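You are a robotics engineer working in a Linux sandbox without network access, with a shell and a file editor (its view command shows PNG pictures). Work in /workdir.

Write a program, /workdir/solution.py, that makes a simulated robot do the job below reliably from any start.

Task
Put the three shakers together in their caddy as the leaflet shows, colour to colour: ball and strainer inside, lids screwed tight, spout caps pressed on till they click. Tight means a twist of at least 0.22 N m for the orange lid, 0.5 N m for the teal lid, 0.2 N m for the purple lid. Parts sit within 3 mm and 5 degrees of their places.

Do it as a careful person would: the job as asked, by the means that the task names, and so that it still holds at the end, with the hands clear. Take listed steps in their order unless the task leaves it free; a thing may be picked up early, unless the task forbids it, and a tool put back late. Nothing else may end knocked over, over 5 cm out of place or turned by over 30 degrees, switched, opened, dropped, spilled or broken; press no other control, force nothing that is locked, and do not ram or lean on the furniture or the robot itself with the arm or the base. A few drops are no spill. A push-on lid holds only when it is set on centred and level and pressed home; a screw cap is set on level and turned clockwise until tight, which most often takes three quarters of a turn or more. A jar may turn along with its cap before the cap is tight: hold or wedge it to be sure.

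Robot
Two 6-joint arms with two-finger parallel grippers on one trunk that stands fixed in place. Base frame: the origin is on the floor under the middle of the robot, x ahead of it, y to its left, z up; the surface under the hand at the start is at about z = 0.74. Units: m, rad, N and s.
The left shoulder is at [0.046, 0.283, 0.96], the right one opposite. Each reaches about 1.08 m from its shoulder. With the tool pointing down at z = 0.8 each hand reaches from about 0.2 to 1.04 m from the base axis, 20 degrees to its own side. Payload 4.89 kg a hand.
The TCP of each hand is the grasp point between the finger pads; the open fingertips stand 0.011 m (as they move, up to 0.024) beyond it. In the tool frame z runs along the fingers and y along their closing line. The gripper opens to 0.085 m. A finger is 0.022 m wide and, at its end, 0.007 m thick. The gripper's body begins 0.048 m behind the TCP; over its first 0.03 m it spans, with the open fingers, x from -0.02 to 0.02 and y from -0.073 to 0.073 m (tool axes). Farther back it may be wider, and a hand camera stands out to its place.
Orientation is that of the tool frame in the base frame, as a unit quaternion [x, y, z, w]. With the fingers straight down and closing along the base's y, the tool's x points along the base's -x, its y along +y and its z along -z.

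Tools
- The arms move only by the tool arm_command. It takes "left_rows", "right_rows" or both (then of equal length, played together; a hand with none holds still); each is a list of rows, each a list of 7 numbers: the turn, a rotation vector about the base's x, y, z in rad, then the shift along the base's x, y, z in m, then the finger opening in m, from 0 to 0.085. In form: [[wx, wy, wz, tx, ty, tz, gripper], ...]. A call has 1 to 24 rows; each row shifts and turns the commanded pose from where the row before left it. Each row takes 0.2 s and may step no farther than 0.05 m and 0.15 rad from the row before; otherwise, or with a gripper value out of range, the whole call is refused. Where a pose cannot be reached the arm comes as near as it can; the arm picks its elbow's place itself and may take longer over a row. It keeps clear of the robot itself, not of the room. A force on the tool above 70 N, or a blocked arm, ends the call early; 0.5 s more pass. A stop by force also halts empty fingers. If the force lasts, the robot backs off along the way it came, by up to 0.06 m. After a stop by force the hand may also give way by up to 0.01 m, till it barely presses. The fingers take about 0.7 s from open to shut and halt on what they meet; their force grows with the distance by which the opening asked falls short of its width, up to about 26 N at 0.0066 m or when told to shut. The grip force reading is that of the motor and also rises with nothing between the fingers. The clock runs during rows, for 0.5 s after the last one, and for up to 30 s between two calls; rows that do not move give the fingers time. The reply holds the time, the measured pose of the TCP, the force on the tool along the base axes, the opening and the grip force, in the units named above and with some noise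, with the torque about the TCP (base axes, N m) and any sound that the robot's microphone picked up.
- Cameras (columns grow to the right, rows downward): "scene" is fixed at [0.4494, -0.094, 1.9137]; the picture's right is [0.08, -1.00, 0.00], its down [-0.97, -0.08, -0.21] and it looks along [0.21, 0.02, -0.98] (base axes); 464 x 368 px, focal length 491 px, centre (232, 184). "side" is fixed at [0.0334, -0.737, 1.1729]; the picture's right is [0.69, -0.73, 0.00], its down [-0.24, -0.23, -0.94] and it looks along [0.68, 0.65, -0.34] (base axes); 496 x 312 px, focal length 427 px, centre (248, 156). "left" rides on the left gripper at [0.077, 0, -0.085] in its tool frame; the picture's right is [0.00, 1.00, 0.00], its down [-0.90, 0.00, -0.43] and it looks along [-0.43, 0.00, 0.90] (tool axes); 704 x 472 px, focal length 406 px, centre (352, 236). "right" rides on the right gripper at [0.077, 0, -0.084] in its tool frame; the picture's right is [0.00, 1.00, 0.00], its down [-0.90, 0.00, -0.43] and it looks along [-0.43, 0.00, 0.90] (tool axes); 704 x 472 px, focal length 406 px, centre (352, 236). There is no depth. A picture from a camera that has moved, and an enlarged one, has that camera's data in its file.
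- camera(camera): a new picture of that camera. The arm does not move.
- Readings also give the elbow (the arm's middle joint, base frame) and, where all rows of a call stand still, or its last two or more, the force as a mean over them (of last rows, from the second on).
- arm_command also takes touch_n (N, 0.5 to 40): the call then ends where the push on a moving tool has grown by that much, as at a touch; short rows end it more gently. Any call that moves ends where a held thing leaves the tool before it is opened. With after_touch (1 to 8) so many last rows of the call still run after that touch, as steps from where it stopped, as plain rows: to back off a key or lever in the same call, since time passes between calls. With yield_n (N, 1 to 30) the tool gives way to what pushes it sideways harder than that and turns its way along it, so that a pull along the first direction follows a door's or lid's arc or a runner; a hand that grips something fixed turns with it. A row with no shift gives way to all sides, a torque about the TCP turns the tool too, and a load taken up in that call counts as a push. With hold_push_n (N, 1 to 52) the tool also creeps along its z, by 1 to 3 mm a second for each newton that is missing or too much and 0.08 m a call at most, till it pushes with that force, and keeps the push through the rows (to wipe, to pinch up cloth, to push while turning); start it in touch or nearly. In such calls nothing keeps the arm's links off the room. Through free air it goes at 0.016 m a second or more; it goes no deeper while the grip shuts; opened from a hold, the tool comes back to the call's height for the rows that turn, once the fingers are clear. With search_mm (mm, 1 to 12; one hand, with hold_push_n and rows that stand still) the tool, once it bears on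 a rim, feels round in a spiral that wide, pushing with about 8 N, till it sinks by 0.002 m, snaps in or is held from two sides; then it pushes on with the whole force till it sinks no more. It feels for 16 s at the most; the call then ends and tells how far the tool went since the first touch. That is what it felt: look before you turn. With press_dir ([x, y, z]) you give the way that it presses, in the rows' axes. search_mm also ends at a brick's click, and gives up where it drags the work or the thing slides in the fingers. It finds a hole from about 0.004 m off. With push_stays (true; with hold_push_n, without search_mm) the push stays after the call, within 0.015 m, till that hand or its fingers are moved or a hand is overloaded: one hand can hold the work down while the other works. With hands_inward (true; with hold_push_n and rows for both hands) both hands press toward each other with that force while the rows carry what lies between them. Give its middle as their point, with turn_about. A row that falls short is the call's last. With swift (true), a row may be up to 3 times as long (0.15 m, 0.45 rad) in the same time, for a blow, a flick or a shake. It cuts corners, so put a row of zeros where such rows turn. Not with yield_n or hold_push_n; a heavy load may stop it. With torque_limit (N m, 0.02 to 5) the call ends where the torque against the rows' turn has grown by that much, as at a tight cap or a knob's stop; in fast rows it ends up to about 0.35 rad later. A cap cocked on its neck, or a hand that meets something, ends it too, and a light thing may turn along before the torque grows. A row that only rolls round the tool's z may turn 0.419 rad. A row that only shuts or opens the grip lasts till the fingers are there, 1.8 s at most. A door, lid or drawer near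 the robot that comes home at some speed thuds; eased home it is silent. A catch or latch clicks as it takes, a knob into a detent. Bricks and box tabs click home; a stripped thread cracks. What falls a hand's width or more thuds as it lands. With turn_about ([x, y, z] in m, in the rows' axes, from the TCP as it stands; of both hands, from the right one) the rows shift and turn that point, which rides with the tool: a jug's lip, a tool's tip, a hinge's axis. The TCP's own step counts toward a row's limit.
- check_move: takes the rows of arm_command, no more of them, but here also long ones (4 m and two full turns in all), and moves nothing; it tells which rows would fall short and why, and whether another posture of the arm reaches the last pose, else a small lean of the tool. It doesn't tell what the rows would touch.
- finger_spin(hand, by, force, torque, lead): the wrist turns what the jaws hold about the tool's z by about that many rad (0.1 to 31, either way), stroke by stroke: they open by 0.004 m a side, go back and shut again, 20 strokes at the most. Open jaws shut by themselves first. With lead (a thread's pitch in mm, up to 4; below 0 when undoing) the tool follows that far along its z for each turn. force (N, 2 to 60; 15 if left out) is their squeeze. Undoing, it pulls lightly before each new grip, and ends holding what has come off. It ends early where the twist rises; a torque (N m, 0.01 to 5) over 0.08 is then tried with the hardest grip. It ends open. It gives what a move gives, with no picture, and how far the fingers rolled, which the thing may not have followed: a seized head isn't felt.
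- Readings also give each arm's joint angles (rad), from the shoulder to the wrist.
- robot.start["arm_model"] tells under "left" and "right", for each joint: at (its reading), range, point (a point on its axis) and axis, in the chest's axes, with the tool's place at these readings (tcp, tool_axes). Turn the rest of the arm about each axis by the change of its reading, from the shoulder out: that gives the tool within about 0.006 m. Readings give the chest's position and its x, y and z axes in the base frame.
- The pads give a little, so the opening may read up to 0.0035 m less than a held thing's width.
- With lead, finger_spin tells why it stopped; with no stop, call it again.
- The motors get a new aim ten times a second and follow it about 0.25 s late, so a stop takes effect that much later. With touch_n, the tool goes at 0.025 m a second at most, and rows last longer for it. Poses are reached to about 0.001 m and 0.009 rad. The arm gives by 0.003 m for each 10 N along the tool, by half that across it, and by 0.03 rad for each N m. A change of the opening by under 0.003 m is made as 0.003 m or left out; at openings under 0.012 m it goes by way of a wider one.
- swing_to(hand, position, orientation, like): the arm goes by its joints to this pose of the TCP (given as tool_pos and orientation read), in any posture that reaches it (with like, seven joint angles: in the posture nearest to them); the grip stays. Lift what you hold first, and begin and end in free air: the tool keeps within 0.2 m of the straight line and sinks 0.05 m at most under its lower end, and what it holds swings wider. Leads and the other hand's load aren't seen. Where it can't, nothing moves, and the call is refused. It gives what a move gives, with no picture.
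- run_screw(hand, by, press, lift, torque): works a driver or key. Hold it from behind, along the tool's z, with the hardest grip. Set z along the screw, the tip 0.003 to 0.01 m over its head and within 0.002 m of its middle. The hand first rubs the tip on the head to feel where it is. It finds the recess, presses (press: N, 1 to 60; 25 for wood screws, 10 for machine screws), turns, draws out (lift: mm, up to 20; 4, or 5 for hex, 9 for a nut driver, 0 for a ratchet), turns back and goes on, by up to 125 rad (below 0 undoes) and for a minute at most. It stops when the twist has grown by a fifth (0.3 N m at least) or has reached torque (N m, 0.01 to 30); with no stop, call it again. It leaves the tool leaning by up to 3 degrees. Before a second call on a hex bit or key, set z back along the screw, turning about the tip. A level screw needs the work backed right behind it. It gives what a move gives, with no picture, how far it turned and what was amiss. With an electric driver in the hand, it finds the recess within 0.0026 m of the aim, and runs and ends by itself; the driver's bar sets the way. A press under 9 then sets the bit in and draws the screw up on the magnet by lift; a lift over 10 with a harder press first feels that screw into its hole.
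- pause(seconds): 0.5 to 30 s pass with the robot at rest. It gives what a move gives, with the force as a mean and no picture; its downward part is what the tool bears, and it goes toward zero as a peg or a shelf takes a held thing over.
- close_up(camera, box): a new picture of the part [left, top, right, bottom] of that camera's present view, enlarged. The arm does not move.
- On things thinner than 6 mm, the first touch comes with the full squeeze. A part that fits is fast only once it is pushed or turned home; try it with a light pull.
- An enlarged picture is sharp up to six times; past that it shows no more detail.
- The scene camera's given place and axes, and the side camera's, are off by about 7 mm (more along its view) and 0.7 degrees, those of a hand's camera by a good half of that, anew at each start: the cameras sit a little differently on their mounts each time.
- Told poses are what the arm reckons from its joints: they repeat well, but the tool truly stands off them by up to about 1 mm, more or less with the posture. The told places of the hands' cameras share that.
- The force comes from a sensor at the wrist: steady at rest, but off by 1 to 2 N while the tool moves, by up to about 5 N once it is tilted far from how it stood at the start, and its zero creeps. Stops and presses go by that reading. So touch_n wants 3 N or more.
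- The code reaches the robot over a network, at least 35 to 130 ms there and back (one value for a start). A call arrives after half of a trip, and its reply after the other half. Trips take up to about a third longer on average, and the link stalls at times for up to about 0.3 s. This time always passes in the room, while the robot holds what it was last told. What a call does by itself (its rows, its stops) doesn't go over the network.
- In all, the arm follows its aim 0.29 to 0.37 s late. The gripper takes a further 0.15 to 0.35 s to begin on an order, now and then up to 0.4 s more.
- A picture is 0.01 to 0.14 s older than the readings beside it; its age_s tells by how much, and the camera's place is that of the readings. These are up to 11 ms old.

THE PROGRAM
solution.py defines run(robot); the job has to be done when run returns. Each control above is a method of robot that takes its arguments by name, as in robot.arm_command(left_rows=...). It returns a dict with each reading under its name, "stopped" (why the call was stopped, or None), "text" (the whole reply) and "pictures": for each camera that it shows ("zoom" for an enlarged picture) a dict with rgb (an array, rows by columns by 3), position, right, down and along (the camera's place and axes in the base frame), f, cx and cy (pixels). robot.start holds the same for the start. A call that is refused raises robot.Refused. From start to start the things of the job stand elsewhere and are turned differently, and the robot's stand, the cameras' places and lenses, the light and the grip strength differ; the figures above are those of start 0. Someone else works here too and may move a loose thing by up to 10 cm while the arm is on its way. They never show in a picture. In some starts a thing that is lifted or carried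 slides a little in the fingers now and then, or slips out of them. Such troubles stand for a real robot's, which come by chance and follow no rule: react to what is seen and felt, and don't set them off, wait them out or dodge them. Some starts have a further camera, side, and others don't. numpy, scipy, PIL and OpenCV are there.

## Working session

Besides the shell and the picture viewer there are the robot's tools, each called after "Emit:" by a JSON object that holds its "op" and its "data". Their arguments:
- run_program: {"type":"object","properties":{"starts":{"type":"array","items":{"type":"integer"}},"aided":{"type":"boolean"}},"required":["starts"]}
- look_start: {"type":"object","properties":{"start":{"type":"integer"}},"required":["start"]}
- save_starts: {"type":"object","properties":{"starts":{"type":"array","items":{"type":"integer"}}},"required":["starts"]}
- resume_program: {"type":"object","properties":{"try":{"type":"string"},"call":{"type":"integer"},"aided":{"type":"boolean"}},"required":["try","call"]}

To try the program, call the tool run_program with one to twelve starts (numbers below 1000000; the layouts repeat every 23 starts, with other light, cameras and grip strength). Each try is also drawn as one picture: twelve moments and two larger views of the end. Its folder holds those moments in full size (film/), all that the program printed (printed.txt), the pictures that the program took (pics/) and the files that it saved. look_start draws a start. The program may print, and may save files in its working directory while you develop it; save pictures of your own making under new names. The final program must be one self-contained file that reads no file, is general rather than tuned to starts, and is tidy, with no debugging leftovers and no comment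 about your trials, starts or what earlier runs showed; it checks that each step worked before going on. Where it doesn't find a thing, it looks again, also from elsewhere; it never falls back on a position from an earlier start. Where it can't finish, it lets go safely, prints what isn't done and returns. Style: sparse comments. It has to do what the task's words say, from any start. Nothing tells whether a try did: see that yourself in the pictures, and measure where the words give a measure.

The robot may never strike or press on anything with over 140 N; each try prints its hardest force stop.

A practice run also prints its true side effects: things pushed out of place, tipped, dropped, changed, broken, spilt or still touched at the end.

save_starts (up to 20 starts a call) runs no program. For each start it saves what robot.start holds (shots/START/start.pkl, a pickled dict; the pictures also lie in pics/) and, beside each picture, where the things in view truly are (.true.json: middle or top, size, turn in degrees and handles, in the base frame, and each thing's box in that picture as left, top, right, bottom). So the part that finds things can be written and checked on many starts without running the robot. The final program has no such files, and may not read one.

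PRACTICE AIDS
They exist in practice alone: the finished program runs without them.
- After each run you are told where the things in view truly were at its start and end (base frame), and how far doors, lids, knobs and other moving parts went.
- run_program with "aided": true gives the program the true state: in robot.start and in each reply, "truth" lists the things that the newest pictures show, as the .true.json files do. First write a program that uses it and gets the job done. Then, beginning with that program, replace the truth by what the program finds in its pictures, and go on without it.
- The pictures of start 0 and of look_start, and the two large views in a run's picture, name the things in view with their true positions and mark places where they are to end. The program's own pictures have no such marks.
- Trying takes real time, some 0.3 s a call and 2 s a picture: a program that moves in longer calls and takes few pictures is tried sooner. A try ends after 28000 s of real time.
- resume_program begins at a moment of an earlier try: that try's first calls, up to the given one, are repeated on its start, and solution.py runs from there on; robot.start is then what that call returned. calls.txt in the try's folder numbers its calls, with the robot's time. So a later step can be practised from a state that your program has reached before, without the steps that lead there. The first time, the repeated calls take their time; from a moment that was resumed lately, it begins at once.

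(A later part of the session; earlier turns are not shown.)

View /workdir/tmp/a.png

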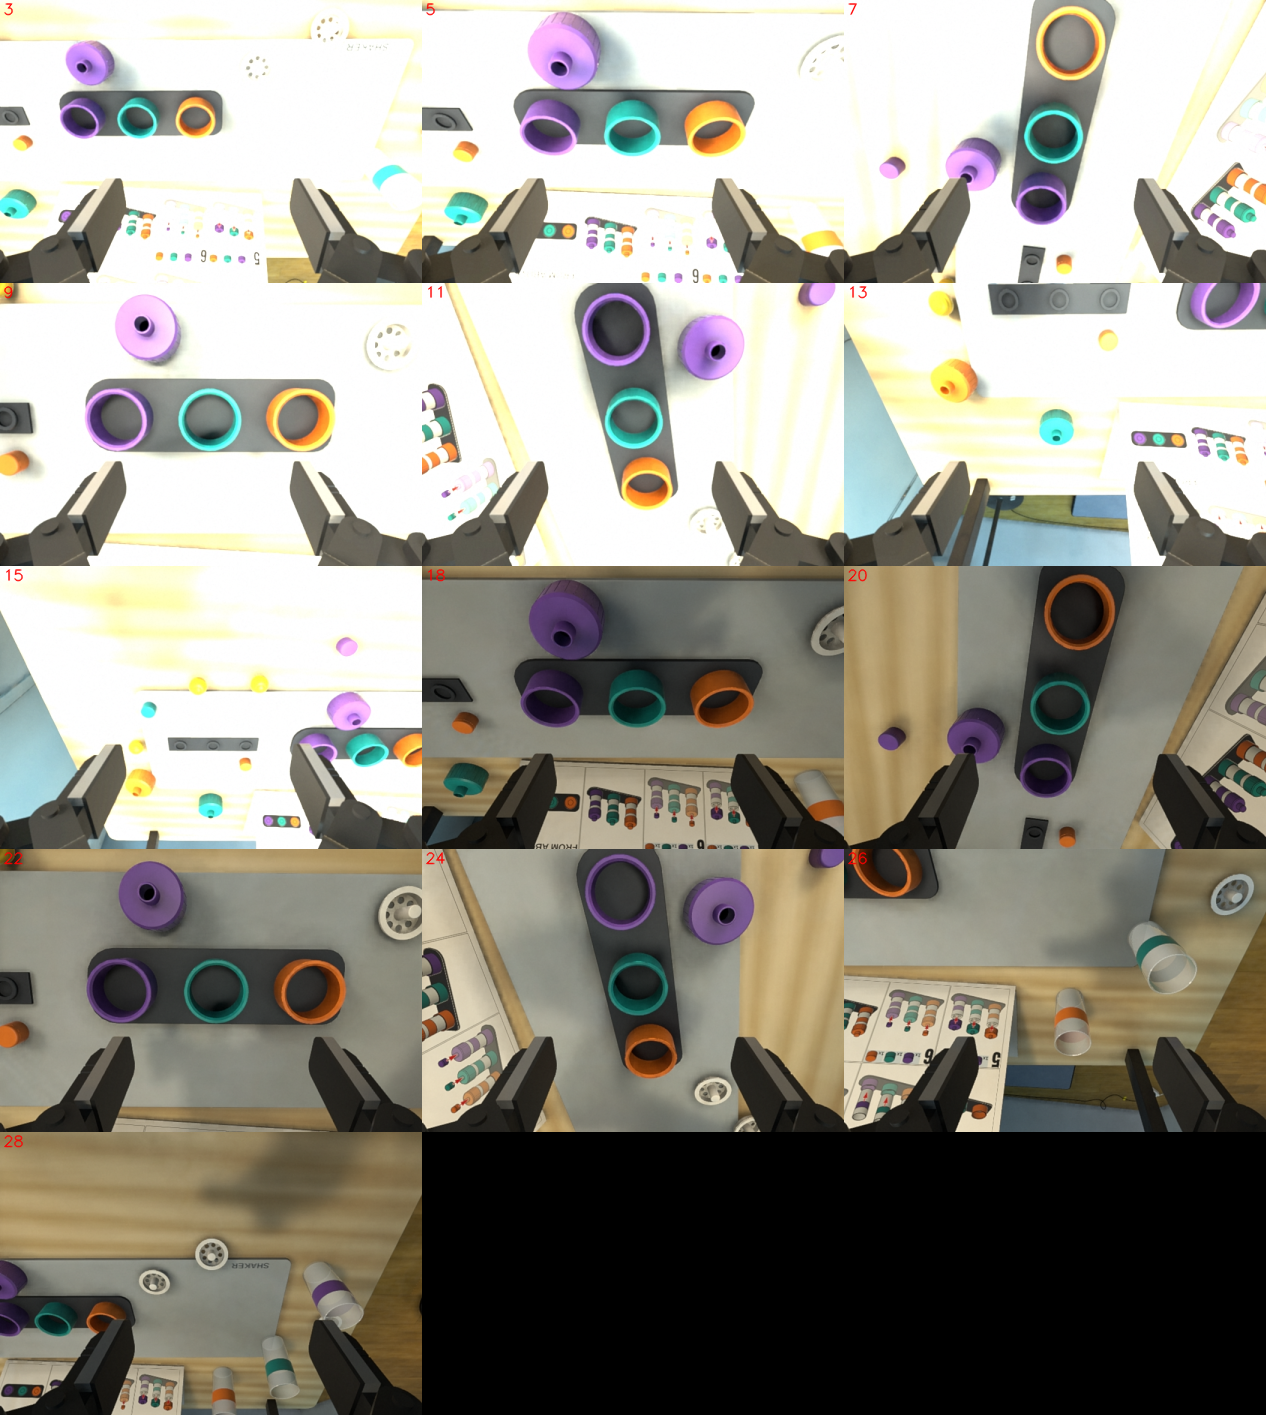

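```bash
cd /workdir && ls && wc -l src/* && cat src/b_vision.py
```

```text
__pycache__
base_exp.py
build.sh
dev
dump.py
final_v1.py
mont.py
pics
runs
shots
solution.py
src
src_v1
src_v2
src_v3
src_v4
src_v5
src_v6
src_v7
src_v8
start0
tmp
  211 src/a_geometry.py
  486 src/b_vision.py
  166 src/c_motion.py
  201 src/d_watch.py
  500 src/e_job.py
 1564 total


# ---------------------------------------------------------------- the things

class Shape:
    """A solid of revolution about its middle. Profile rows: radius and height in mm,
    whether the next face bears the thing's colour, and how well this corner shows."""
    PITCH = 0.0025

    def __init__(self, profile):
        r, h, tone, crease = np.array(profile, float).T
        r, h = r / 1000, (h - h.max() / 2) / 1000
        self.radius, self.half, self.corners = r.max(), h.max(), np.column_stack([r, h])
        self.r, self.h, self.dr = r[:-1], h[:-1], np.diff(r)
        self.dh = np.where(np.diff(h) == 0, 1e-5, np.diff(h))
        self.tone, self.crease = np.r_[tone[:-1], 0], crease
        self.ring, phase = self.spread(2 * np.pi * r)
        self.out = np.column_stack([np.cos(2 * np.pi * phase), np.sin(2 * np.pi * phase), 0 * phase])
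        self.cloud = self.out * r[self.ring, None] + np.outer(h[self.ring], UP)
        self.face, self.run = self.spread(abs(self.dh))

    def spread(self, lengths):
        counts = (lengths / self.PITCH).astype(int)
        return np.repeat(np.arange(len(counts)), counts), np.concatenate([(np.arange(n) + 0.5) / n for n in counts])

    def below(self, axis):
        """How far the thing reaches under its middle when its axis stands so."""
        return (np.stack([norm(axis[..., :2]), -axis[..., 2]], -1) @ self.corners.T).max(-1)

    def hit(self, eye, rays):
        """For each ray the face that it meets first (-1 for none) and the distance."""
        slope, start = rays[:, 2:] * self.dr, self.r * self.dh + (eye[2] - self.h) * self.dr
        a = dot(rays[:, :2], rays[:, :2])[:, None] * self.dh ** 2 - slope ** 2
        b = (rays[:, :2] @ eye[:2])[:, None] * self.dh ** 2 - slope * start
        c = eye[:2] @ eye[:2] * self.dh ** 2 - start ** 2
        with np.errstate(all='ignore'):
            t = (np.multiply.outer([1, -1], np.sqrt(b * b - a * c)) - b) / a
            run = (eye[2] + t * rays[:, 2:] - self.h) / self.dh
        t = np.where((run >= 0) & (run <= 1) & (t > 0), t, 9).min(0)
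        return np.where(t.min(1) < 9, t.argmin(1), -1), t.min(1)

    def contour(self, eye):
        """Points where an edge may show from the eye, their tangents, and for creases the corner's number."""
        r, h = self.corners[self.ring].T
        before, after = (self.dh[i] * (self.out @ eye - r) > self.dr[i] * (eye[2] - h) for i in (self.ring - 1, self.ring))
        keep = (before != after) | before & (self.crease[self.ring] > 0)
        points, tangents = [self.cloud[keep]], [np.cross(UP, self.out[keep])]
        corner = [np.where(before & after, self.ring, 0)[keep]]
        cosine = ((self.r + self.dr * (eye[2] - self.h) / self.dh) / norm(eye[:2]))[self.face]
        keep = (abs(cosine) < 1) & (self.dh[self.face] > 0)
        i, run = self.face[keep], self.run[keep]
        for side in (1, -1):
            phase = np.arctan2(eye[1], eye[0]) + side * np.arccos(cosine[keep])
            out = np.column_stack([np.cos(phase), np.sin(phase), 0 * phase])
            tangents.append(out * self.dr[i, None] + np.outer(self.dh[i], UP))
            points.append(out * self.r[i, None] + np.outer(self.h[i], UP) + tangents[-1] * run[:, None])
            corner.append(0 * i)
        return np.vstack(points), unit(np.vstack(tangents)), np.concatenate(corner)


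SHAPES = {
    'well': Shape([(0, 0, 0, 0), (31.45, 0, 0, 0), (31.45, 0.7, 1, 0), (31.4, 29.3, 1, 0.3), (30.6, 30, 1, 0), (27.8, 30, 1, 0),
                   (26.4, 27.7, 1, 0), (26.55, 1.7, 0, 0.5), (0, 1.7, 0, 0)]),
    'cup': Shape([(0, 0, 0, 0), (23.9, 0, 0, 0.3), (26.3, 58.1, 1, 1), (26.9, 83.9, 0, 1), (26.9, 110, 0, 0.5), (25.2, 110, 0, 0.5),
                  (22.5, 3, 0, 0), (0, 3, 0, 0)]),
    'ball': Shape([(14.85 * np.sin(a), 14.85 * (1 - np.cos(a)), 1, 0) for a in np.linspace(0, np.pi, 13)]),
    'strainer': Shape([(0, 0, 0, 0), (21.8, 0, 0, 0.5), (22, 8.6, 0, 0), (26.45, 8.6, 0, 0.3), (26.6, 9.8, 1, 1), (20.3, 10, 0, 1),
                       (20.3, 2, 0, 0), (6.4, 2, 0, 0), (6.35, 21.4, 1, 0.5), (5.7, 22, 1, 0), (0, 22, 0, 0)]),
    'lid': Shape([(0, 28, 1, 0), (27.8, 28, 1, 0), (27.8, 0, 1, 0.5), (30.4, 0, 1, 0.3), (30.55, 28.7, 1, 0.4), (28.2, 31.3, 1, 0),
                  (9, 31.3, 1, 0), (8.9, 43.5, 1, 0), (8, 45, 1, 0), (6.8, 45, 1, 0.8), (6.8, 29, 1, 0), (0, 29, 0, 0)]),
    'cap': Shape([(0, 14, 1, 0), (9.9, 14, 1, 0), (9.9, 0, 1, 0.8), (12.45, 0, 1, 0.3), (12.65, 17, 1, 0.5), (11.4, 18, 1, 0), (0, 18, 0, 0)])}
COLOURS = ('orange', 'teal', 'purple')
KINDS = {**dict.fromkeys(COLOURS, ('cup', 'lid', 'cap')), 'yellow': ('ball',), 'white': ('strainer',)}
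WELL_SPACING, WELL_HEIGHT = 0.095, MAT + 0.021
CARD = pose(turn(0.525 * LEFT), (TABLE + 0.005) * UP)


class Thing:
    """A part, or a well of the caddy, with its pose and how well that fits the pictures."""

    def __init__(self, kind, colour, T):
        self.kind, self.colour, self.T, self.shape = kind, colour, T, SHAPES[kind]
        self.score = self.share = self.lead = self.failures = 0
        self.seen_from = self.p + UP

    def __str__(self):
        return f'{self.colour} {self.kind}'

    @property
    def p(self):
        return self.T[:3, 3]

    @property
    def axis(self):
        return self.T[:3, 2]

    @property
    def tilt(self):
        return angle(self.axis, UP)

    @property
    def overturned(self):
        """Whether this is a strainer on its head, whose white faces then lie in shadow."""
        return self.kind == 'strainer' and self.tilt > 1.2

    def at(self, T):
        return Thing(self.kind, self.colour, T)

    def like(self, other):
        return (self.kind, self.colour) == (other.kind, other.colour)

    def solids(self):
        r, h = self.shape.radius, self.shape.half
        pieces = {'lid': [(r, -h, 0.0085), (0.009, 0.0085, h)], 'strainer': [(r, -h, -0.001), (0.007, -0.001, h)]}
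        return [(self.T @ pose(p=UP * (a + b) / 2), (r, r, (b - a) / 2), r) for r, a, b in pieces.get(self.kind, [(r, -h, h)])]

    def balls(self):
        """Rows of x, y, z, radius that about fill the thing."""
        r, h = self.shape.radius, self.shape.half
        if self.kind in ('lid', 'strainer'):
            small = h * 0.7
            points = [*(turn(a * UP) @ [r - 0.8 * small, 0, small - h] for a in np.arange(8) * np.pi / 4), UP * (h - small)]
        else:
            small, points = r * 1.15, np.outer(np.linspace(-1, 1, 4), UP * max(h - 0.7 * r, 0))
        return np.column_stack([mapped(self.T, np.array(points)), np.full(len(points), small)])

    def hit(self, eye, rays):
        R = self.T[:3, :3]
        return self.shape.hit((eye - self.p) @ R, rays @ R)

    def explains(self, other):
        """Whether what was taken for the other may have been a glimpse of this cup."""
        alike = self.kind == 'cup' and other.colour in (self.colour, 'white')
        return alike and self.hit(other.seen_from, unit(other.p - other.seen_from)[None])[0][0] >= 0

    def hides(self, eye, points):
        rays, lengths = unit(points - eye), norm(points - eye)
        hidden = norm(np.cross(rays, self.p - eye)) < np.hypot(self.shape.radius, self.shape.half)
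        if hidden.any():
            hidden[hidden] = self.hit(eye, rays[hidden])[1] < lengths[hidden] - 0.0015
        return hidden


class Card:
    """The leaflet, as something that hides what lies behind it."""
    colour = None

    def __init__(self, leaflet):
        self.p, self.inverse = leaflet[:3, 3], np.linalg.inv(leaflet @ CARD)

    def hides(self, eye, points):
        a, b = mapped(self.inverse, eye[None]), mapped(self.inverse, points)
        _, across, up = (a + (b - a) * a[:, :1] / (a - b)[:, :1]).T
        return (a[:, 0] * b[:, 0] < 0) & (abs(across) < LEAFLET_SIZE[0] + 0.002) & (up < 2 * LEAFLET_SIZE[1])


# ---------------------------------------------------------------- seeing

def white_balance(rgb):
    """Channel gains that give the coolest large surface, the grey mat, its proper colour."""
    light = np.log(rgb[::4, ::4].reshape(-1, 3) + 1)
    light = light[(light.mean(1) > np.median(light.mean(1)) - 0.7) & (light.max(1) < 5.5)]
    warmth = light[:, 0] - light[:, 2]
    low, high = np.percentile(warmth, [5, 30])
    cast = np.median((light - light[:, 1:2])[(warmth >= low) & (warmth <= high)], 0) + [0.03, 0, 0.01]
    return np.exp(cast.max() - cast).astype(np.float32)


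class View:
    """One picture of a hand camera."""

    def __init__(self, picture, arm):
        self.arm, self.f = arm, picture['f']
        self.centre = np.array([picture['cx'], picture['cy']]) - 0.5
        axes = Rotation.from_matrix(np.column_stack([picture[key] for key in ('right', 'down', 'along')]))
        self.told = pose(axes.as_matrix(), picture['position'])
        self.place()
        rgb = cv2.GaussianBlur(np.asarray(picture['rgb'], np.float32), (0, 0), 0.7)
        if arm.gains is None:
            arm.gains = white_balance(rgb)
        self.image = np.minimum(rgb * arm.gains, 255)
        self.light = np.log(self.image + 12)
        self.size = np.array(self.image.shape[1::-1])
        self.tones, self.masks = {}, {}
        self.fingers = np.zeros(self.image.shape[:2], np.uint8)
        y, z = arm.width / 2, fingertip(arm.width)
        links = [[(0.012, y - 0.001, z + 0.001), (0.012, y + 0.009, z + 0.001), (0.012, y - 0.001, z - 0.04), (0.012, y + 0.02, z - 0.04)],
                 [(0.012, y + 0.001, z - 0.036), (0.012, y + 0.03, z - 0.036), (0.018, 0.073, -0.07), (0.018, 0.004, -0.065)]]
        for link, side in itertools.product(links, (1, -1)):
            corners = np.vstack([np.multiply(link, (a, side, 1)) for a in (1, -1)])
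            cv2.fillConvexPoly(self.fingers, self.hull(mapped(arm.at, corners)), 1)

    def place(self):
        self.T = self.told @ pose(turn(self.arm.mount[3:]), self.arm.mount[:3])
        self.eye, self.R = self.T[:3, 3], self.T[:3, :3]

    def pixels(self, points):
        local = (points - self.eye) @ self.R
        return self.centre + self.f * local[..., :2] / np.maximum(local[..., 2:], 0.01)

    def hull(self, points):
        return cv2.convexHull(self.pixels(points).round().astype(np.int32))

    def rays(self, pixels):
        flat = (pixels - self.centre) / self.f
        return unit(np.concatenate([flat, np.ones_like(flat[..., :1])], -1)) @ self.R.T

    def ground(self, pixels, height):
        rays = self.rays(pixels)
        return self.eye + rays * (height - self.eye[2]) / np.minimum(rays[..., 2:], -1e-3)

    def read(self, image, pixels):
        x, y = np.moveaxis(pixels.round().clip(0, self.size - 1).astype(int), -1, 0)
        return image[y, x]

    def shows(self, pixels):
        return ((pixels > 2) & (pixels < self.size - 3)).all(-1) & (self.read(self.fingers, pixels) == 0)

    def tone(self, colour):
        """How much each pixel has the colour, from 0 to 1; white counts by brightness alone."""
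        if colour not in self.tones:
            red, green, blue = np.moveaxis(self.light, 2, 0)
            a, b = red - green, green - blue
            limits = {'orange': lambda: ((a - 0.26) / 0.2, (b - 0.05) / 0.1), 'teal': lambda: ((-a - 0.2) / 0.3, (b + 0.25) / 0.1),
                      'purple': lambda: ((a - b - 0.2) / 0.35, (-b - 0.05) / 0.15, (a + 0.05) / 0.1),
                      'yellow': lambda: ((b - 0.42) / 0.3, (0.4 - a) / 0.08, (a + 0.1) / 0.1)}
            self.tones[colour] = blue / 0.2 if colour == 'white' else np.min(limits[colour](), 0).clip(0, 1)
        return self.tones[colour]

    def mask(self, colour):
        if colour not in self.masks:
            self.masks[colour] = self.whites() if colour == 'white' else self.tone(colour) > 0.5
        return self.masks[colour]

    def whites(self):
        """Narrow stretches that are neutral and lighter than their surroundings."""
        small = cv2.resize((self.light * 40).astype(np.uint8), None, fx=0.25, fy=0.25, interpolation=cv2.INTER_AREA)
        around = cv2.resize(cv2.medianBlur(small, 41).astype(np.float32), self.size.tolist()) / 40
        warmth, wood = (x[..., 0] - x[..., 2] for x in (self.light, around))
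        blue = self.light[..., 2]
        lighter = (blue - around[..., 2] > 0.16) & (cv2.morphologyEx(blue, cv2.MORPH_TOPHAT, np.ones((27, 27))) > 0.12)
        return lighter & (np.ptp(self.light, axis=2) < 0.33) & ((wood < 0.22) | (warmth < wood - 0.15))

    def patches(self, colour, known=()):
        """Pixels of each patch of the colour that shows whole and belongs to no known thing, largest first."""
        mask = self.mask(colour).astype(np.uint8)
        for thing in known:
            if thing.colour == colour or colour == 'white' and thing.kind == 'cup':
                hull = self.hull(mapped(thing.T, thing.shape.cloud * 1.06))
                cv2.polylines(cv2.fillConvexPoly(mask, hull, 0), [hull], True, 0, 4)
        mask = cv2.morphologyEx(mask & (self.fingers == 0), cv2.MORPH_CLOSE, np.ones((3, 3)))
        found = []
        for outline in cv2.findContours(mask, cv2.RETR_EXTERNAL, cv2.CHAIN_APPROX_NONE)[0]:
            border = outline[:, 0]
            if len(border) > 25:
                size = np.ptp(border, axis=0).max() * norm(self.ground(border.mean(0), MAT) - self.eye) / self.f
                if 0.018 < size < 0.18 and np.mean([self.shows(border + d) for d in ((2, 2), (-2, 2))]) > 0.9:
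                    filled = cv2.drawContours(0 * mask, [cv2.convexHull(outline) if colour == 'white' else outline], 0, 1, -1)
                    found.append(cv2.findNonZero(filled)[:, 0])
        return sorted(found, key=len, reverse=True)

    def cover(self, thing, others):
        """How much of the thing's coloured surface shows its colour; NaN where the picture cannot tell."""
        span = np.ptp(self.pixels(mapped(thing.T, thing.shape.cloud)), axis=0)
        grid = self.pixels(thing.p) + span * np.mgrid[-0.6:0.6:30j, -0.6:0.6:30j].reshape(2, -1).T
        rays = self.rays(grid)
        face, length = thing.hit(self.eye, rays)
        toned = (thing.shape.tone[face] > 0) & (face != 0)
        keep = toned & self.shows(grid)
        for other in set(others) - {thing}:
            keep[keep] = ~other.hides(self.eye, (self.eye + rays * length[:, None])[keep])
        if keep.sum() < max(40, 0.5 * toned.sum()) or norm(thing.p - self.eye) > 0.5 or thing.overturned:
            return np.nan
        return self.read(self.mask(thing.colour), grid[keep]).mean()

    def snap(self, pixels, normals, reach, colour, sides):
        """The offset of the best edge along each normal and its quality.
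        Sides tell where the colour lies, 0 for unknown; in glare it is not judged."""
        step = 0.5 if reach < 5 else 1.
        pad = int(round(2 / step))
        offsets = np.arange(-int(reach / step) - pad, int(reach / step) + pad + 1) * step
        strips = (pixels[:, None] + offsets[:, None] * normals[:, None]).astype(np.float32)
        along = (normals[:, None, ::-1] * [1.2, -1.2]).astype(np.float32)
        first, middle, last = (cv2.remap(self.image, strips + k * along, None, cv2.INTER_LINEAR, None, cv2.BORDER_REPLICATE) for k in (-1, 0, 1))
        colours = (first + middle + last) / 3
        change = ndimage.gaussian_filter1d(norm(np.gradient(colours, step, axis=1)), 0.35 / step, axis=1)
        strength = (change - 0.4 * norm(last - first)).clip(0) / (colours.mean(2) + 30)
        tone = cv2.remap(self.tone(colour), strips, None, cv2.INTER_LINEAR, None, cv2.BORDER_REPLICATE)
        glare = (colours.max(2) > 250) & (colours.min(2) < 215) & (colour != 'white')
        telling = (sides[:, None] > 0) & ~glare[:, :-2 * pad] | (sides[:, None] < 0) & ~glare[:, 2 * pad:]
        gate = np.where(telling, (1.6 * sides[:, None] * (tone[:, :-2 * pad] - tone[:, 2 * pad:])).clip(0, 1), 1)
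        a, b, c = (change[:, pad + k:len(offsets) - pad + k] for k in (-1, 0, 1))
        quality = (strength ** 2 / (strength ** 2 + 0.025 ** 2))[:, pad:-pad] * gate * ((b >= a) & (b > c))
        best = np.arange(len(pixels)), np.argmax(quality * strength[:, pad:-pad] ** 0.3 * np.exp(-(offsets[pad:-pad] / reach) ** 2), 1)
        fine = ((a - c) / np.minimum(2 * (a - 2 * b + c), -1e-6))[best].clip(-0.5, 0.5)
        return offsets[pad:-pad][best[1]] + step * fine, quality[best]

    def edges(self, thing, reach, others=()):
        """Rows of: edge point, how the edge moves in the picture as the point moves, its offset, weight and quality."""
        shape, R = thing.shape, thing.T[:3, :3]
        points, tangents, corner = shape.contour((self.eye - thing.p) @ R)
        points = points @ R.T + thing.p
        keep = self.shows(self.pixels(points))
        for other in {thing, *others}:
            keep[keep] = ~other.hides(self.eye, points[keep])
        points, tangents, corner, pixels = points[keep], tangents[keep] @ R.T, corner[keep], self.pixels(points[keep])
        normals = unit(self.pixels(points + 1e-4 * tangents) - pixels)[:, ::-1] * [1, -1]
        rays = self.rays(np.vstack([pixels - 1.5 * normals, pixels + 1.5 * normals]))
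        inner, outer = faces = thing.hit(self.eye, rays)[0].reshape(2, -1)
        tones = 1. * (faces >= 0) if thing.overturned else shape.tone[faces]
        weights = np.where(corner > 0, shape.crease[corner], np.where(faces.min(0) < 0, 0.5, 0.2))
        for other in {other for other in others if other.colour == thing.colour and norm(other.p - thing.p) < 0.15} - {thing}:
            alike = (faces < 0) & (other.shape.tone[other.hit(self.eye, rays)[0]] > 0).reshape(2, -1)
            tones[alike], weights[alike.any(0)] = 1, 0.1
        sides = tones[0] - tones[1]
        weights[sides != 0] = 1
        weights = weights * norm(np.cross(tangents, unit(points - self.eye)))
        keep = (inner != outer) & ((corner == 0) | (sides != 0) | (np.maximum(inner, outer) == corner) & (abs(inner - outer) == 1))
        if reach > 5:
            keep &= sides != 0
        if not keep.any():
            return np.zeros((0, 9))
        points, pixels, normals = points[keep], pixels[keep], normals[keep]
        slopes = np.column_stack([self.f * normals, -dot(normals, pixels - self.centre)]) @ self.R.T / ((points - self.eye) @ self.R[:, 2:])
        held = self.arm.held and self.arm.held.like(thing)
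        shaded = norm(thing.p - self.eye) < 0.16 and (thing.colour == 'white' or held and reach < 10)
        offsets, quality = self.snap(pixels, normals, reach, thing.colour, sides[keep] * (not shaded))
        return np.column_stack([points, slopes, offsets, weights[keep], quality])

    def shows_knob(self, strainer):
        """Whether the inner edges of a strainer show; its outer ones look like the rim of a bare cup."""
        rows = self.edges(strainer, 2)
        rows = rows[norm(np.cross(rows[:, :3] - strainer.p, strainer.axis)) < 0.021]
        return rows[:, 7] @ (rows[:, 8] * np.exp(-0.5 * (rows[:, 6] / 0.8) ** 2)) > 0.23 * (rows[:, 7].sum() + 3)


def solve(J, rows, reach, stiffness, strain):
    """The robust least-squares step for edge rows, held by springs that are already strained."""
    offsets, trust = rows[:, 6], rows[:, 7] * rows[:, 8]
    weights = trust
    for scale in (reach, reach / 2, reach / 3, reach / 4):
        step = np.linalg.solve((J.T * weights) @ J + stiffness, J.T @ (weights * offsets) - stiffness @ strain)
        weights = trust / (1 + ((offsets - J @ step) / scale) ** 2)
    return step


def fit(views, things, spread, others=(), reaches=(9, 4, 2.5, 2), axes=np.eye(3)):
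    """Moves the things together onto their edges. The spread (m and rad, along the axes) is how far they may be off."""
    start, moved = np.mean([thing.p for thing in things], 0), np.zeros(6)
    A = np.kron(np.eye(2), axes)
    stiffness = A @ np.diag(np.asarray(spread, float) ** -2) @ A.T
    for reach in reaches:
        rows = np.vstack([view.edges(thing, reach, [*others, *things]) for view in views for thing in things])
        pivot = start + moved[:3]
        J = np.column_stack([rows[:, 3:6], np.cross(rows[:, :3] - pivot, rows[:, 3:6])])
        step = solve(J, rows, reach, stiffness, moved)
        moved += step
        for thing in things:
            thing.T = pose(turn(step[3:]), pivot + step[:3]) @ shifted(thing.T, -pivot)
    support = rows[:, 8] * np.exp(-0.5 * ((rows[:, 6] - J @ step) / 0.8) ** 2)
    for thing in things:
        thing.score, thing.share = rows[:, 7] @ (support - 0.45), rows[:, 7] @ support / (rows[:, 7].sum() + 3)
    return things[0].share


def calibrate(arm, views, wells):
    """Finds how the hand's camera truly sits, from pictures of the wells taken from several sides."""
    spread = np.r_[0.02, 0.02, 0.001, 1e-4, 1e-4, 0.05, [0.004] * 3, [0.01] * 3, [0.0004] * 3 * len(views)]
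    state = np.r_[np.zeros(6), arm.mount, np.zeros(3 * len(views))]
    told = [view.told for view in views]
    for reach in (36, 20, 10, 5, 2.5, 2, 2):
        pivot, blocks, columns = wells[1].p.copy(), [], []
        for k, view in enumerate(views):
            rows = np.vstack([view.edges(well, reach, wells) for well in wells])
            points, slopes = rows[:, :3], rows[:, 3:6]
            blocks.append(rows)
            columns.append(np.column_stack([slopes, np.cross(points - pivot, slopes), -slopes @ view.R, -np.cross(points - view.eye, slopes) @ view.R,
                                            np.kron(np.eye(len(views))[k], -slopes)]))
        J, rows = np.vstack(columns), np.vstack(blocks)
        step = solve(J, rows, reach, np.diag((3 / spread) ** 2), state)
        state += step
        arm.mount = state[6:12].copy()
        for well in wells:
            well.T = pose(turn(step[3:6]), pivot + step[:3]) @ shifted(well.T, -pivot)
        for view, T, slip in zip(views, told, state[12:].reshape(-1, 3)):
            view.told = shifted(T, slip)
            view.place()
    return min(rows[:, 7] @ (rows[:, 8] * (abs(rows[:, 6]) < 1)) / (rows[:, 7].sum() + 3) for rows in blocks)


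def directions(tilt, count):
    return [turn(a * UP) @ [np.sin(np.radians(tilt)), 0, np.cos(np.radians(tilt))] for a in np.arange(count) * 2 * np.pi / count]


STANCES = {'ball': [UP], 'cup': [UP, *directions(14, 4), *directions(90, 16), -UP],
           'strainer': [UP, *directions(18, 6), *directions(149, 8)],
           'lid': [UP, *directions(12, 4), *directions(90, 10), *directions(148, 8)],
           'cap': [UP, *directions(25, 6), *directions(90, 10), -UP]}
LOOSE = (0.03, 0.03, 0.004, 0.3, 0.3, 0.3)
SEATED = (0.001, 0.001, 0.004, 0.3, 0.3, 0.3)


def guesses(view, pixels, colour):
    """Resting parts whose coloured outline would cover this patch of pixels, best first, with the overlap."""
    low, high = pixels.min(0), pixels.max(0)
    middle, size = (low + high) / 2, (high - low).max() * 0.85 + 4
    grid = (middle + size * np.mgrid[-1:1:26j, -1:1:26j].reshape(2, -1).T).round()
    grid = grid[view.shows(grid)]
    patch = np.isin(grid @ [1, 4096], pixels @ [1, 4096])
    rays, found = view.rays(grid), []
    for kind in KINDS[colour] if patch.any() else ():
        shape = SHAPES[kind]
        for axis in STANCES[kind]:
            band = 0.016 * axis * (kind == 'cup')
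            height = (TABLE + MAT) / 2 + shape.below(axis) + band[2]
            thing, aim = Thing(kind, colour, frame(np.zeros(3), axis)), grid[patch].mean(0)
            for _ in range(2):
                thing.T[:3, 3] = view.ground(aim, height) - band
                face = thing.hit(view.eye, rays)[0]
                covered = face >= 0 if kind == 'strainer' else shape.tone[face] > 0
                if covered.any():
                    aim = aim + grid[patch].mean(0) - grid[covered].mean(0)
            found.append(((covered & patch).sum() / (covered | patch).sum(), thing))
    return sorted(found, key=lambda pair: -pair[0])


def identify(views, candidates, others, spread=LOOSE):
    """Fits each candidate and gives the best, with its lead over any that would need another grasp."""
    for thing in candidates:
        fit(views[-1:], [thing], spread, others)
        if len(views) > 1:
            fit(views, [thing], spread, others, (14, 7, 4, 2.5, 2))
        if thing.kind == 'ball':
            thing.T = pose(p=thing.p)
        if len(views) > 1 and thing.p[2] - thing.shape.below(thing.axis) < TABLE - 0.008:
            thing.score, thing.share = -99, 0
        thing.score -= 3 * (thing.tilt > 0.8)
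    best = max(candidates, key=lambda thing: thing.score)
    best.lead = best.score - max([0] + [thing.score for thing in candidates if thing.kind != best.kind or angle(thing.axis, best.axis) > 0.5])
    return best


def find_caddy(view, group):
    """Moves the group (the three wells first, then what stands in them) to where the picture shows it."""
    spots = [(i, pixels.mean(0)) for i, colour in enumerate(COLOURS) for pixels in view.patches(colour)]
    row, best = group[0].p - group[2].p, None
    for ((i, first), (j, second)), height in itertools.product(itertools.combinations(spots, 2), (0.775, 0.825, 0.875)):
        a, b = view.ground(first, height), view.ground(second, height)
        if i < j and abs(norm(a - b) / (j - i) - WELL_SPACING) < 0.012:
            R = turn(UP * (np.arctan2(*(a - b)[1::-1]) - np.arctan2(*row[1::-1])))
            move = pose(R, ((a + b) - R @ (group[i].p + group[j].p)) / 2 * [1, 1, 0])
            trial = [thing.at(move @ thing.T) for thing in group]
            if fit([view], trial, (0.02, 0.02, 0.003, 1e-4, 1e-4, 0.1), reaches=(20, 9, 4, 2.5, 2)) > (best[0].share if best else 0.5):
                best = trial
    for thing, found in zip(group, best or ()):
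        thing.T = shifted(found.T, UP * (thing.p[2] - found.p[2]))
    return best is not None


def find_outline(views, T, sides, shade, reach):
    """Shifts and turns T on the table until the pictures show a step of this shade across its sides (from, to, outward)."""
    points = np.vstack([np.linspace(a, b, 30) for a, b, _ in sides])
    outward = np.repeat([0.002 * out for _, _, out in sides], 30, axis=0)
    for x, y, yaw in ((reach, 0, 0.15), (0, reach, 0), (0.006, 0, 0.015), (0, 0.006, 0)):
        grid = np.meshgrid(*(np.linspace(-a, a, 1 + 2 * int(a / b)) for a, b in ((x, 0.002), (y, 0.001), (yaw, min(yaw / 5, 0.01) + 1e-9))))
        x, y, yaw = (a.reshape(-1, 1) for a in grid)
        trials, contrast = T @ pose(turn(yaw * UP), x * AHEAD + y * LEFT), 0
        for view in views:
            inner, outer = (view.pixels(mapped(trials, points + k * outward)) for k in (-1, 1))
            step = (view.read(view.light, outer) - view.read(view.light, inner)) @ shade
            contrast += (step.clip(-0.1, 0.3) * view.shows(inner) * view.shows(outer)).sum(1)
        T = trials[np.argmax(contrast)]
    return T


def find_mat(views, guess):
    x, y = MAT_SIZE
    sides = [((-x, -y, TABLE), (-x, y, TABLE), -AHEAD), ((x, -y, MAT), (x, y, MAT), AHEAD)]
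    return find_outline(views, guess, sides + [((-x, k * y, MAT), (x, k * y, MAT), k * LEFT) for k in (1, -1)], [1, 0, -1], 0.12)


def find_leaflet(views, guess):
    foot, up = CARD[:3, 3], CARD[:3, 2]
    ends = [foot + k * LEAFLET_SIZE[0] * LEFT for k in (1, -1)]
    sides = [(foot, end, -up) for end in ends] + [(end, end + 0.25 * up, unit(end - foot)) for end in ends]
    return find_outline(views, guess, sides, [0, 0, -1], 0.06)
```

```bash
cd /workdir && cat src/d_watch.py && cat dev/state.py && ls runs 2>/dev/null | tail -5
```

```text
# ---------------------------------------------------------------- keeping track

PARTS = ('cup', 'ball', 'strainer', 'lid', 'cap')
PLAIN = {'ball': 'yellow', 'strainer': 'white'}
SURE = 0.55


class Watcher(Mover):
    """Finds the caddy and the loose parts, and notices when they have moved."""

    def __init__(self, robot):
        super().__init__(robot)
        self.absent, self.last_seen = set(), None

    def photo(self, arm):
        return View(self.robot.camera(camera=arm.name)['pictures'][arm.name], arm)

    def look(self, arm, target, distance, heading, pitch, floor=0.):
        goal = self.viewpoint(arm, np.array(target), distance, heading, pitch, floor)
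        if goal is None:
            return None
        self.travel(arm, goal)
        if not arm.held:
            self.grip(arm, OPEN)
        return self.photo(arm)

    def looks(self, arm, target, directions, floor=0.):
        """Views of the target from those of the directions (distance, heading, pitch) that the hand can reach."""
        return filter(None, (self.look(arm, target, *direction, floor) for direction in directions))

    def on_mat(self, x, y):
        return mapped(self.mat, np.array([[x, y, MAT]]))[0]

    def locate_caddy(self, arm):
        """Finds the caddy afresh, taking what stands in a well as centred on it."""
        for shaker, kind in itertools.product(self.shakers.values(), PARTS):
            if kind in shaker:
                shaker[kind].T = pose(p=[*shaker['well'].p[:2], shaker[kind].p[2]])
        group = self.caddy or [Thing('well', colour, pose(p=[0, WELL_SPACING * (1 - i), WELL_HEIGHT])) for i, colour in enumerate(COLOURS)]
        first = self.caddy[1].p if self.shakers else np.array([0.65, 0, MAT])
        for pitch, shift in itertools.product((30, 15), ((0, 0), (0, -0.2), (0, 0.2), (0.12, 0), (-0.15, 0))):
            view = self.look(arm, first + [*shift, 0], 0.45, 0, pitch, OVERHEAD)
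            if view and find_caddy(view, group):
                self.shakers = self.shakers or {well.colour: {'well': well} for well in group}
                return view
        raise Trouble('the caddy is not to be seen')

    def track(self, view, colour, *others):
        """Fits a shaker, or the wells while it has no cup, anew to a view. False if it is not about where it was."""
        shaker = self.shakers[colour]
        group = [shaker[kind] for kind in PARTS if kind in shaker and kind != 'ball'] or self.caddy[:3]
        trial = [thing.at(thing.T) for thing in group]
        share = fit([view], trial, (0.004, 0.004, 1e-4, 1e-4, 1e-4, 0.02), [*others, *self.besides(*group)])
        if share < 0.34 or norm((trial[0].p - shaker['well'].p)[:2]) > 0.005 and 'cup' in shaker:
            return False
        for thing, found in zip(group, trial):
            thing.T = pose(found.T[:3, :3], [*found.p[:2], thing.p[2]])
        return True

    def survey(self):
        views = [self.locate_caddy(self.right)]
        self.mat = pose(p=self.caddy[1].p * [1, 1, 0])
        self.leaflet = shifted(self.mat, 0.15 * AHEAD)
        for arm in (self.right, self.left):
            for _ in range(3):
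                sides = list(self.looks(arm, self.caddy[1].p + 0.015 * UP, ((0.27, 0, 45), (0.26, -80, 25), (0.24, 0, 10), (0.26, 80, 25)), OVERHEAD))
                if len(sides) > 2 and calibrate(arm, sides, self.caddy) > 0.4:
                    break
                arm.mount = np.zeros(6)
                self.locate_caddy(arm)
            else:
                raise Trouble(f'the {arm.name} camera cannot be checked against the caddy')
            for x in (0.2, -0.09):
                views += self.looks(arm, self.on_mat(x, 0.3 * arm.side), [(0.43, 0, 36)], OVERHEAD)
        views[0].place()
        self.mat = find_mat(views, self.mat)
        self.leaflet = find_leaflet(views, self.mat @ pose(p=0.16 * AHEAD))
        for view in views:
            self.notice(view)
        return True

    def possible(self, eye, p):
        """Whether a thing could lie at p and be seen from the eye: on the table, and not behind the leaflet."""
        x, y, z = mapped(np.linalg.inv(self.mat), p[None])[0]
        card = Card(self.leaflet)
        depth, across, _ = mapped(card.inverse, p[None])[0]
        covered = depth > 0 and abs(across) < LEAFLET_SIZE[0] or card.hides(eye, p[None])[0]
        return abs(x + 0.015) < 0.41 and abs(y) < 0.61 and z > TABLE and not covered

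    def candidates(self, view, pixels, colour):
        if not any(self.possible(view.eye, view.ground(pixels.mean(0), z)) for z in (0.755, 0.82)):
            return []
        found = [(overlap, thing) for overlap, thing in guesses(view, pixels, colour) if self.possible(view.eye, thing.p)]
        return [thing for overlap, thing in found[:10] if overlap > max(0.3, found[0][0] - 0.25)]

    def forget(self, thing):
        self.loose = [other for other in self.loose if other is not thing]
        self.last_seen = thing.p

    def mind_caddy(self, view):
        if any(view.cover(well, self.besides()) < 0.3 for well in self.caddy[:3]):
            find_caddy(view, self.caddy)

    def notice(self, view):
        """Brings the caddy and the loose things up to date with a view."""
        self.mind_caddy(view)
        covers = {thing: view.cover(thing, self.besides()) for thing in self.loose}
        for thing in [thing for thing in covers if covers[thing] < 0.15]:
            self.forget(thing)
        doubtful = [thing for thing in self.loose if covers[thing] < 0.55]
        for colour in KINDS:
            for pixels in view.patches(colour, [thing for thing in self.things if thing not in doubtful]):
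                candidates = self.candidates(view, pixels, colour)
                thing = candidates and identify([view], candidates, self.besides(*doubtful))
                if not thing or thing.share < SURE + 0.05 * (colour == 'white') or thing.score < 4 or not self.possible(view.eye, thing.p):
                    continue
                if any(norm(thing.p - other.p) < 0.022 or colour in COLOURS and thing.like(other) and other in self.caddy
                       for other in self.things if other not in doubtful):
                    continue
                old = next((other for other in doubtful if other.colour == colour and norm(thing.p - other.p) < 0.04
                            or colour in COLOURS and thing.like(other)), None)
                if old:
                    doubtful.remove(old)
                    old.kind, old.shape, old.T = thing.kind, thing.shape, thing.T
                else:
                    thing.seen_from = view.eye
                    self.loose = [other for other in self.loose if not thing.explains(other)] + [thing]

    def missing(self):
        """The parts, as kind, colour and number, that are neither in place nor known to lie anywhere."""
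        wanted = [(kind, PLAIN.get(kind, colour)) for kind in PARTS for colour in COLOURS]
        have = [(thing.kind, thing.colour) for thing in self.things]
        return {(*part, n) for part in wanted for n in range(wanted.count(part) - have.count(part))}

    def search(self):
        """Looks over the table until every part is known, first where a thing was last seen, or else at the ends."""
        places = [(x, y) for x in (-0.3, -0.15, -0.02, 0.11, 0.27) for y in (-0.46, -0.24, 0, 0.24, 0.46) if x < 0.2 or y]
        places.sort(key=lambda place: (-abs(place[1]), place[1]) if self.last_seen is None else norm(self.on_mat(*place) - self.last_seen))
        for (swing, pitch), (x, y) in itertools.product(((0, 20), (-70, 30)), places):
            if self.missing() <= self.absent:
                break
            arm = self.left if y > 0 else self.right
            for view in self.looks(arm, self.on_mat(x, y), [(0.34, swing * arm.side, pitch)], OVERHEAD):
                self.notice(view)
        self.absent = self.missing()

    def study(self, arm, thing):
        """Looks at a loose thing from several sides until its pose is sure, and gives the views."""
        views, kind, distance = [], thing.kind, 0.21 + thing.shape.half
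        for view in self.looks(arm, thing.p, [(distance, *way) for way in ((45, 40), (-45, 40), (0, 20), (100, 40), (-100, 40), (0, 55))]):
            self.notice(view)
            if thing not in self.loose or thing.kind != kind:
                raise Trouble(f'the {thing.colour} {kind} is not where it was')
            views.append(view)
            if len(views) < 2:
                continue
            patches = view.patches(thing.colour, [other for other in self.things if other is not thing])
            rivals = [rival for pixels in patches for rival in self.candidates(view, pixels, thing.colour) if norm(rival.p - thing.p) < 0.04]
            best = identify(views, [thing.at(thing.T), *rivals], self.besides(thing))
            if best.share < SURE + 0.05:
                best = identify(views, [best, *(best.at(frame(best.p, axis)) for axis in STANCES[best.kind])], self.besides(thing))
            thing.share = best.share * best.like(thing)
            if thing.share > SURE:
                thing.T = best.T
                if best.lead > 5:
                    break
        if len(views) < 2 or thing.share < SURE:
            self.forget(thing)
            raise Trouble(f'what looked like a {thing} is none')
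        self.loose = [other for other in self.loose if other is thing or norm(other.p - thing.p) > 0.02]
        for other in self.loose:
            if other is not thing and norm(other.p - thing.p) < 0.12:
                self.refine(views, other)
        return views

    def refine(self, views, thing):
        """Fits a resting thing anew, if the views bear it out; one that stands about level is taken as level."""
        trial, others = thing.at(thing.T), self.besides(thing)
        if fit(views, [trial], (0.004, 0.004, 0.003, 0.15, 0.15, 0.15), others) < 0.5:
            return False
        if thing.kind == 'ball' or trial.tilt * trial.shape.radius < 0.0012:
            trial.T = pose(p=trial.p)
            fit(views, [trial], (0.004, 0.004, 0.003, 1e-4, 1e-4, 1e-4), others, (2.5, 2))
        thing.T = trial.T
        return True

    def examine(self, arm, view):
        """Measures how the held thing sits between the fingers, and gives it in the room's frame."""
        trials = [arm.held.at(arm.at @ shifted(arm.held.T, 0.004 * slide * UP)) for slide in (0, 0, -1, 1, -2, 2, -3, 3)]
        for trial in trials:
            reaches = (30, 16, 8, 4, 2.5, 2) if trial is trials[0] else (8, 4, 2.5, 2)
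            fit([view], [trial], (0.003, 0.0007, 0.003, 0.02, 0.1, 0.02), (), reaches, arm.at[:3, :3])
        thing = max(trials, key=lambda trial: trial.share)
        if thing.share < 0.3:
            raise Trouble(f'the {thing} is not seen well in the hand')
        if thing.kind == 'ball':
            thing.T = frame(thing.p, -arm.at[:3, 2])
        arm.held.T = np.linalg.inv(arm.at) @ thing.T
        return thing
import sys, time; sys.path.insert(0,'/workdir/dev')
from replay import *
from data import src
np.set_printoptions(precision=4,suppress=True,linewidth=200)
exec(src('a_geometry','b_vision','c_motion','d_watch','e_job'))
exec(open('/workdir/dev/snap_code.py').read().split('_photo =')[0]); draw=drawer(globals())
_cache={}
def state(run,n):
    """job as it was just before picture call n, and that view"""
    if run not in _cache: _cache[run]=Replay(run),pickle.load(open(f'/workdir/runs/{run}/snaps.pkl','rb'))
    r,S=_cache[run]; job=Job(r); restore(job,S[n]); return job,pic(run,n,job)
def pic(run,n,job):
    r,S=_cache[run]; c=r.log[n][1]['camera']; arm=getattr(job,c); arm.at,arm.width=S[n]['arms'][c][:2]
    for a in job.arms:
        if a.gains is None:
            k=[k for k in sorted(S) if r.log[k][1]['camera']==a.name][0]; a.gains=white_balance(cv2.GaussianBlur(cv2.imread(r.F[k])[:,:,::-1].astype(np.float32),(0,0),.7))
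    v=View(dict(r.log[n][2]['pictures'][c],rgb=cv2.imread(r.F[n])[:,:,::-1].copy()),arm); v.truth=r.log[n][2].get('truth'); return v
def shots(run):
    return sorted(pickle.load(open(f'/workdir/runs/{run}/snaps.pkl','rb')))
def out(ims,cols): sheet(ims,'/workdir/tmp/a.png',cols)
035_start300008
035_start300009
035_start300010
035_start300011
035_start777777
```

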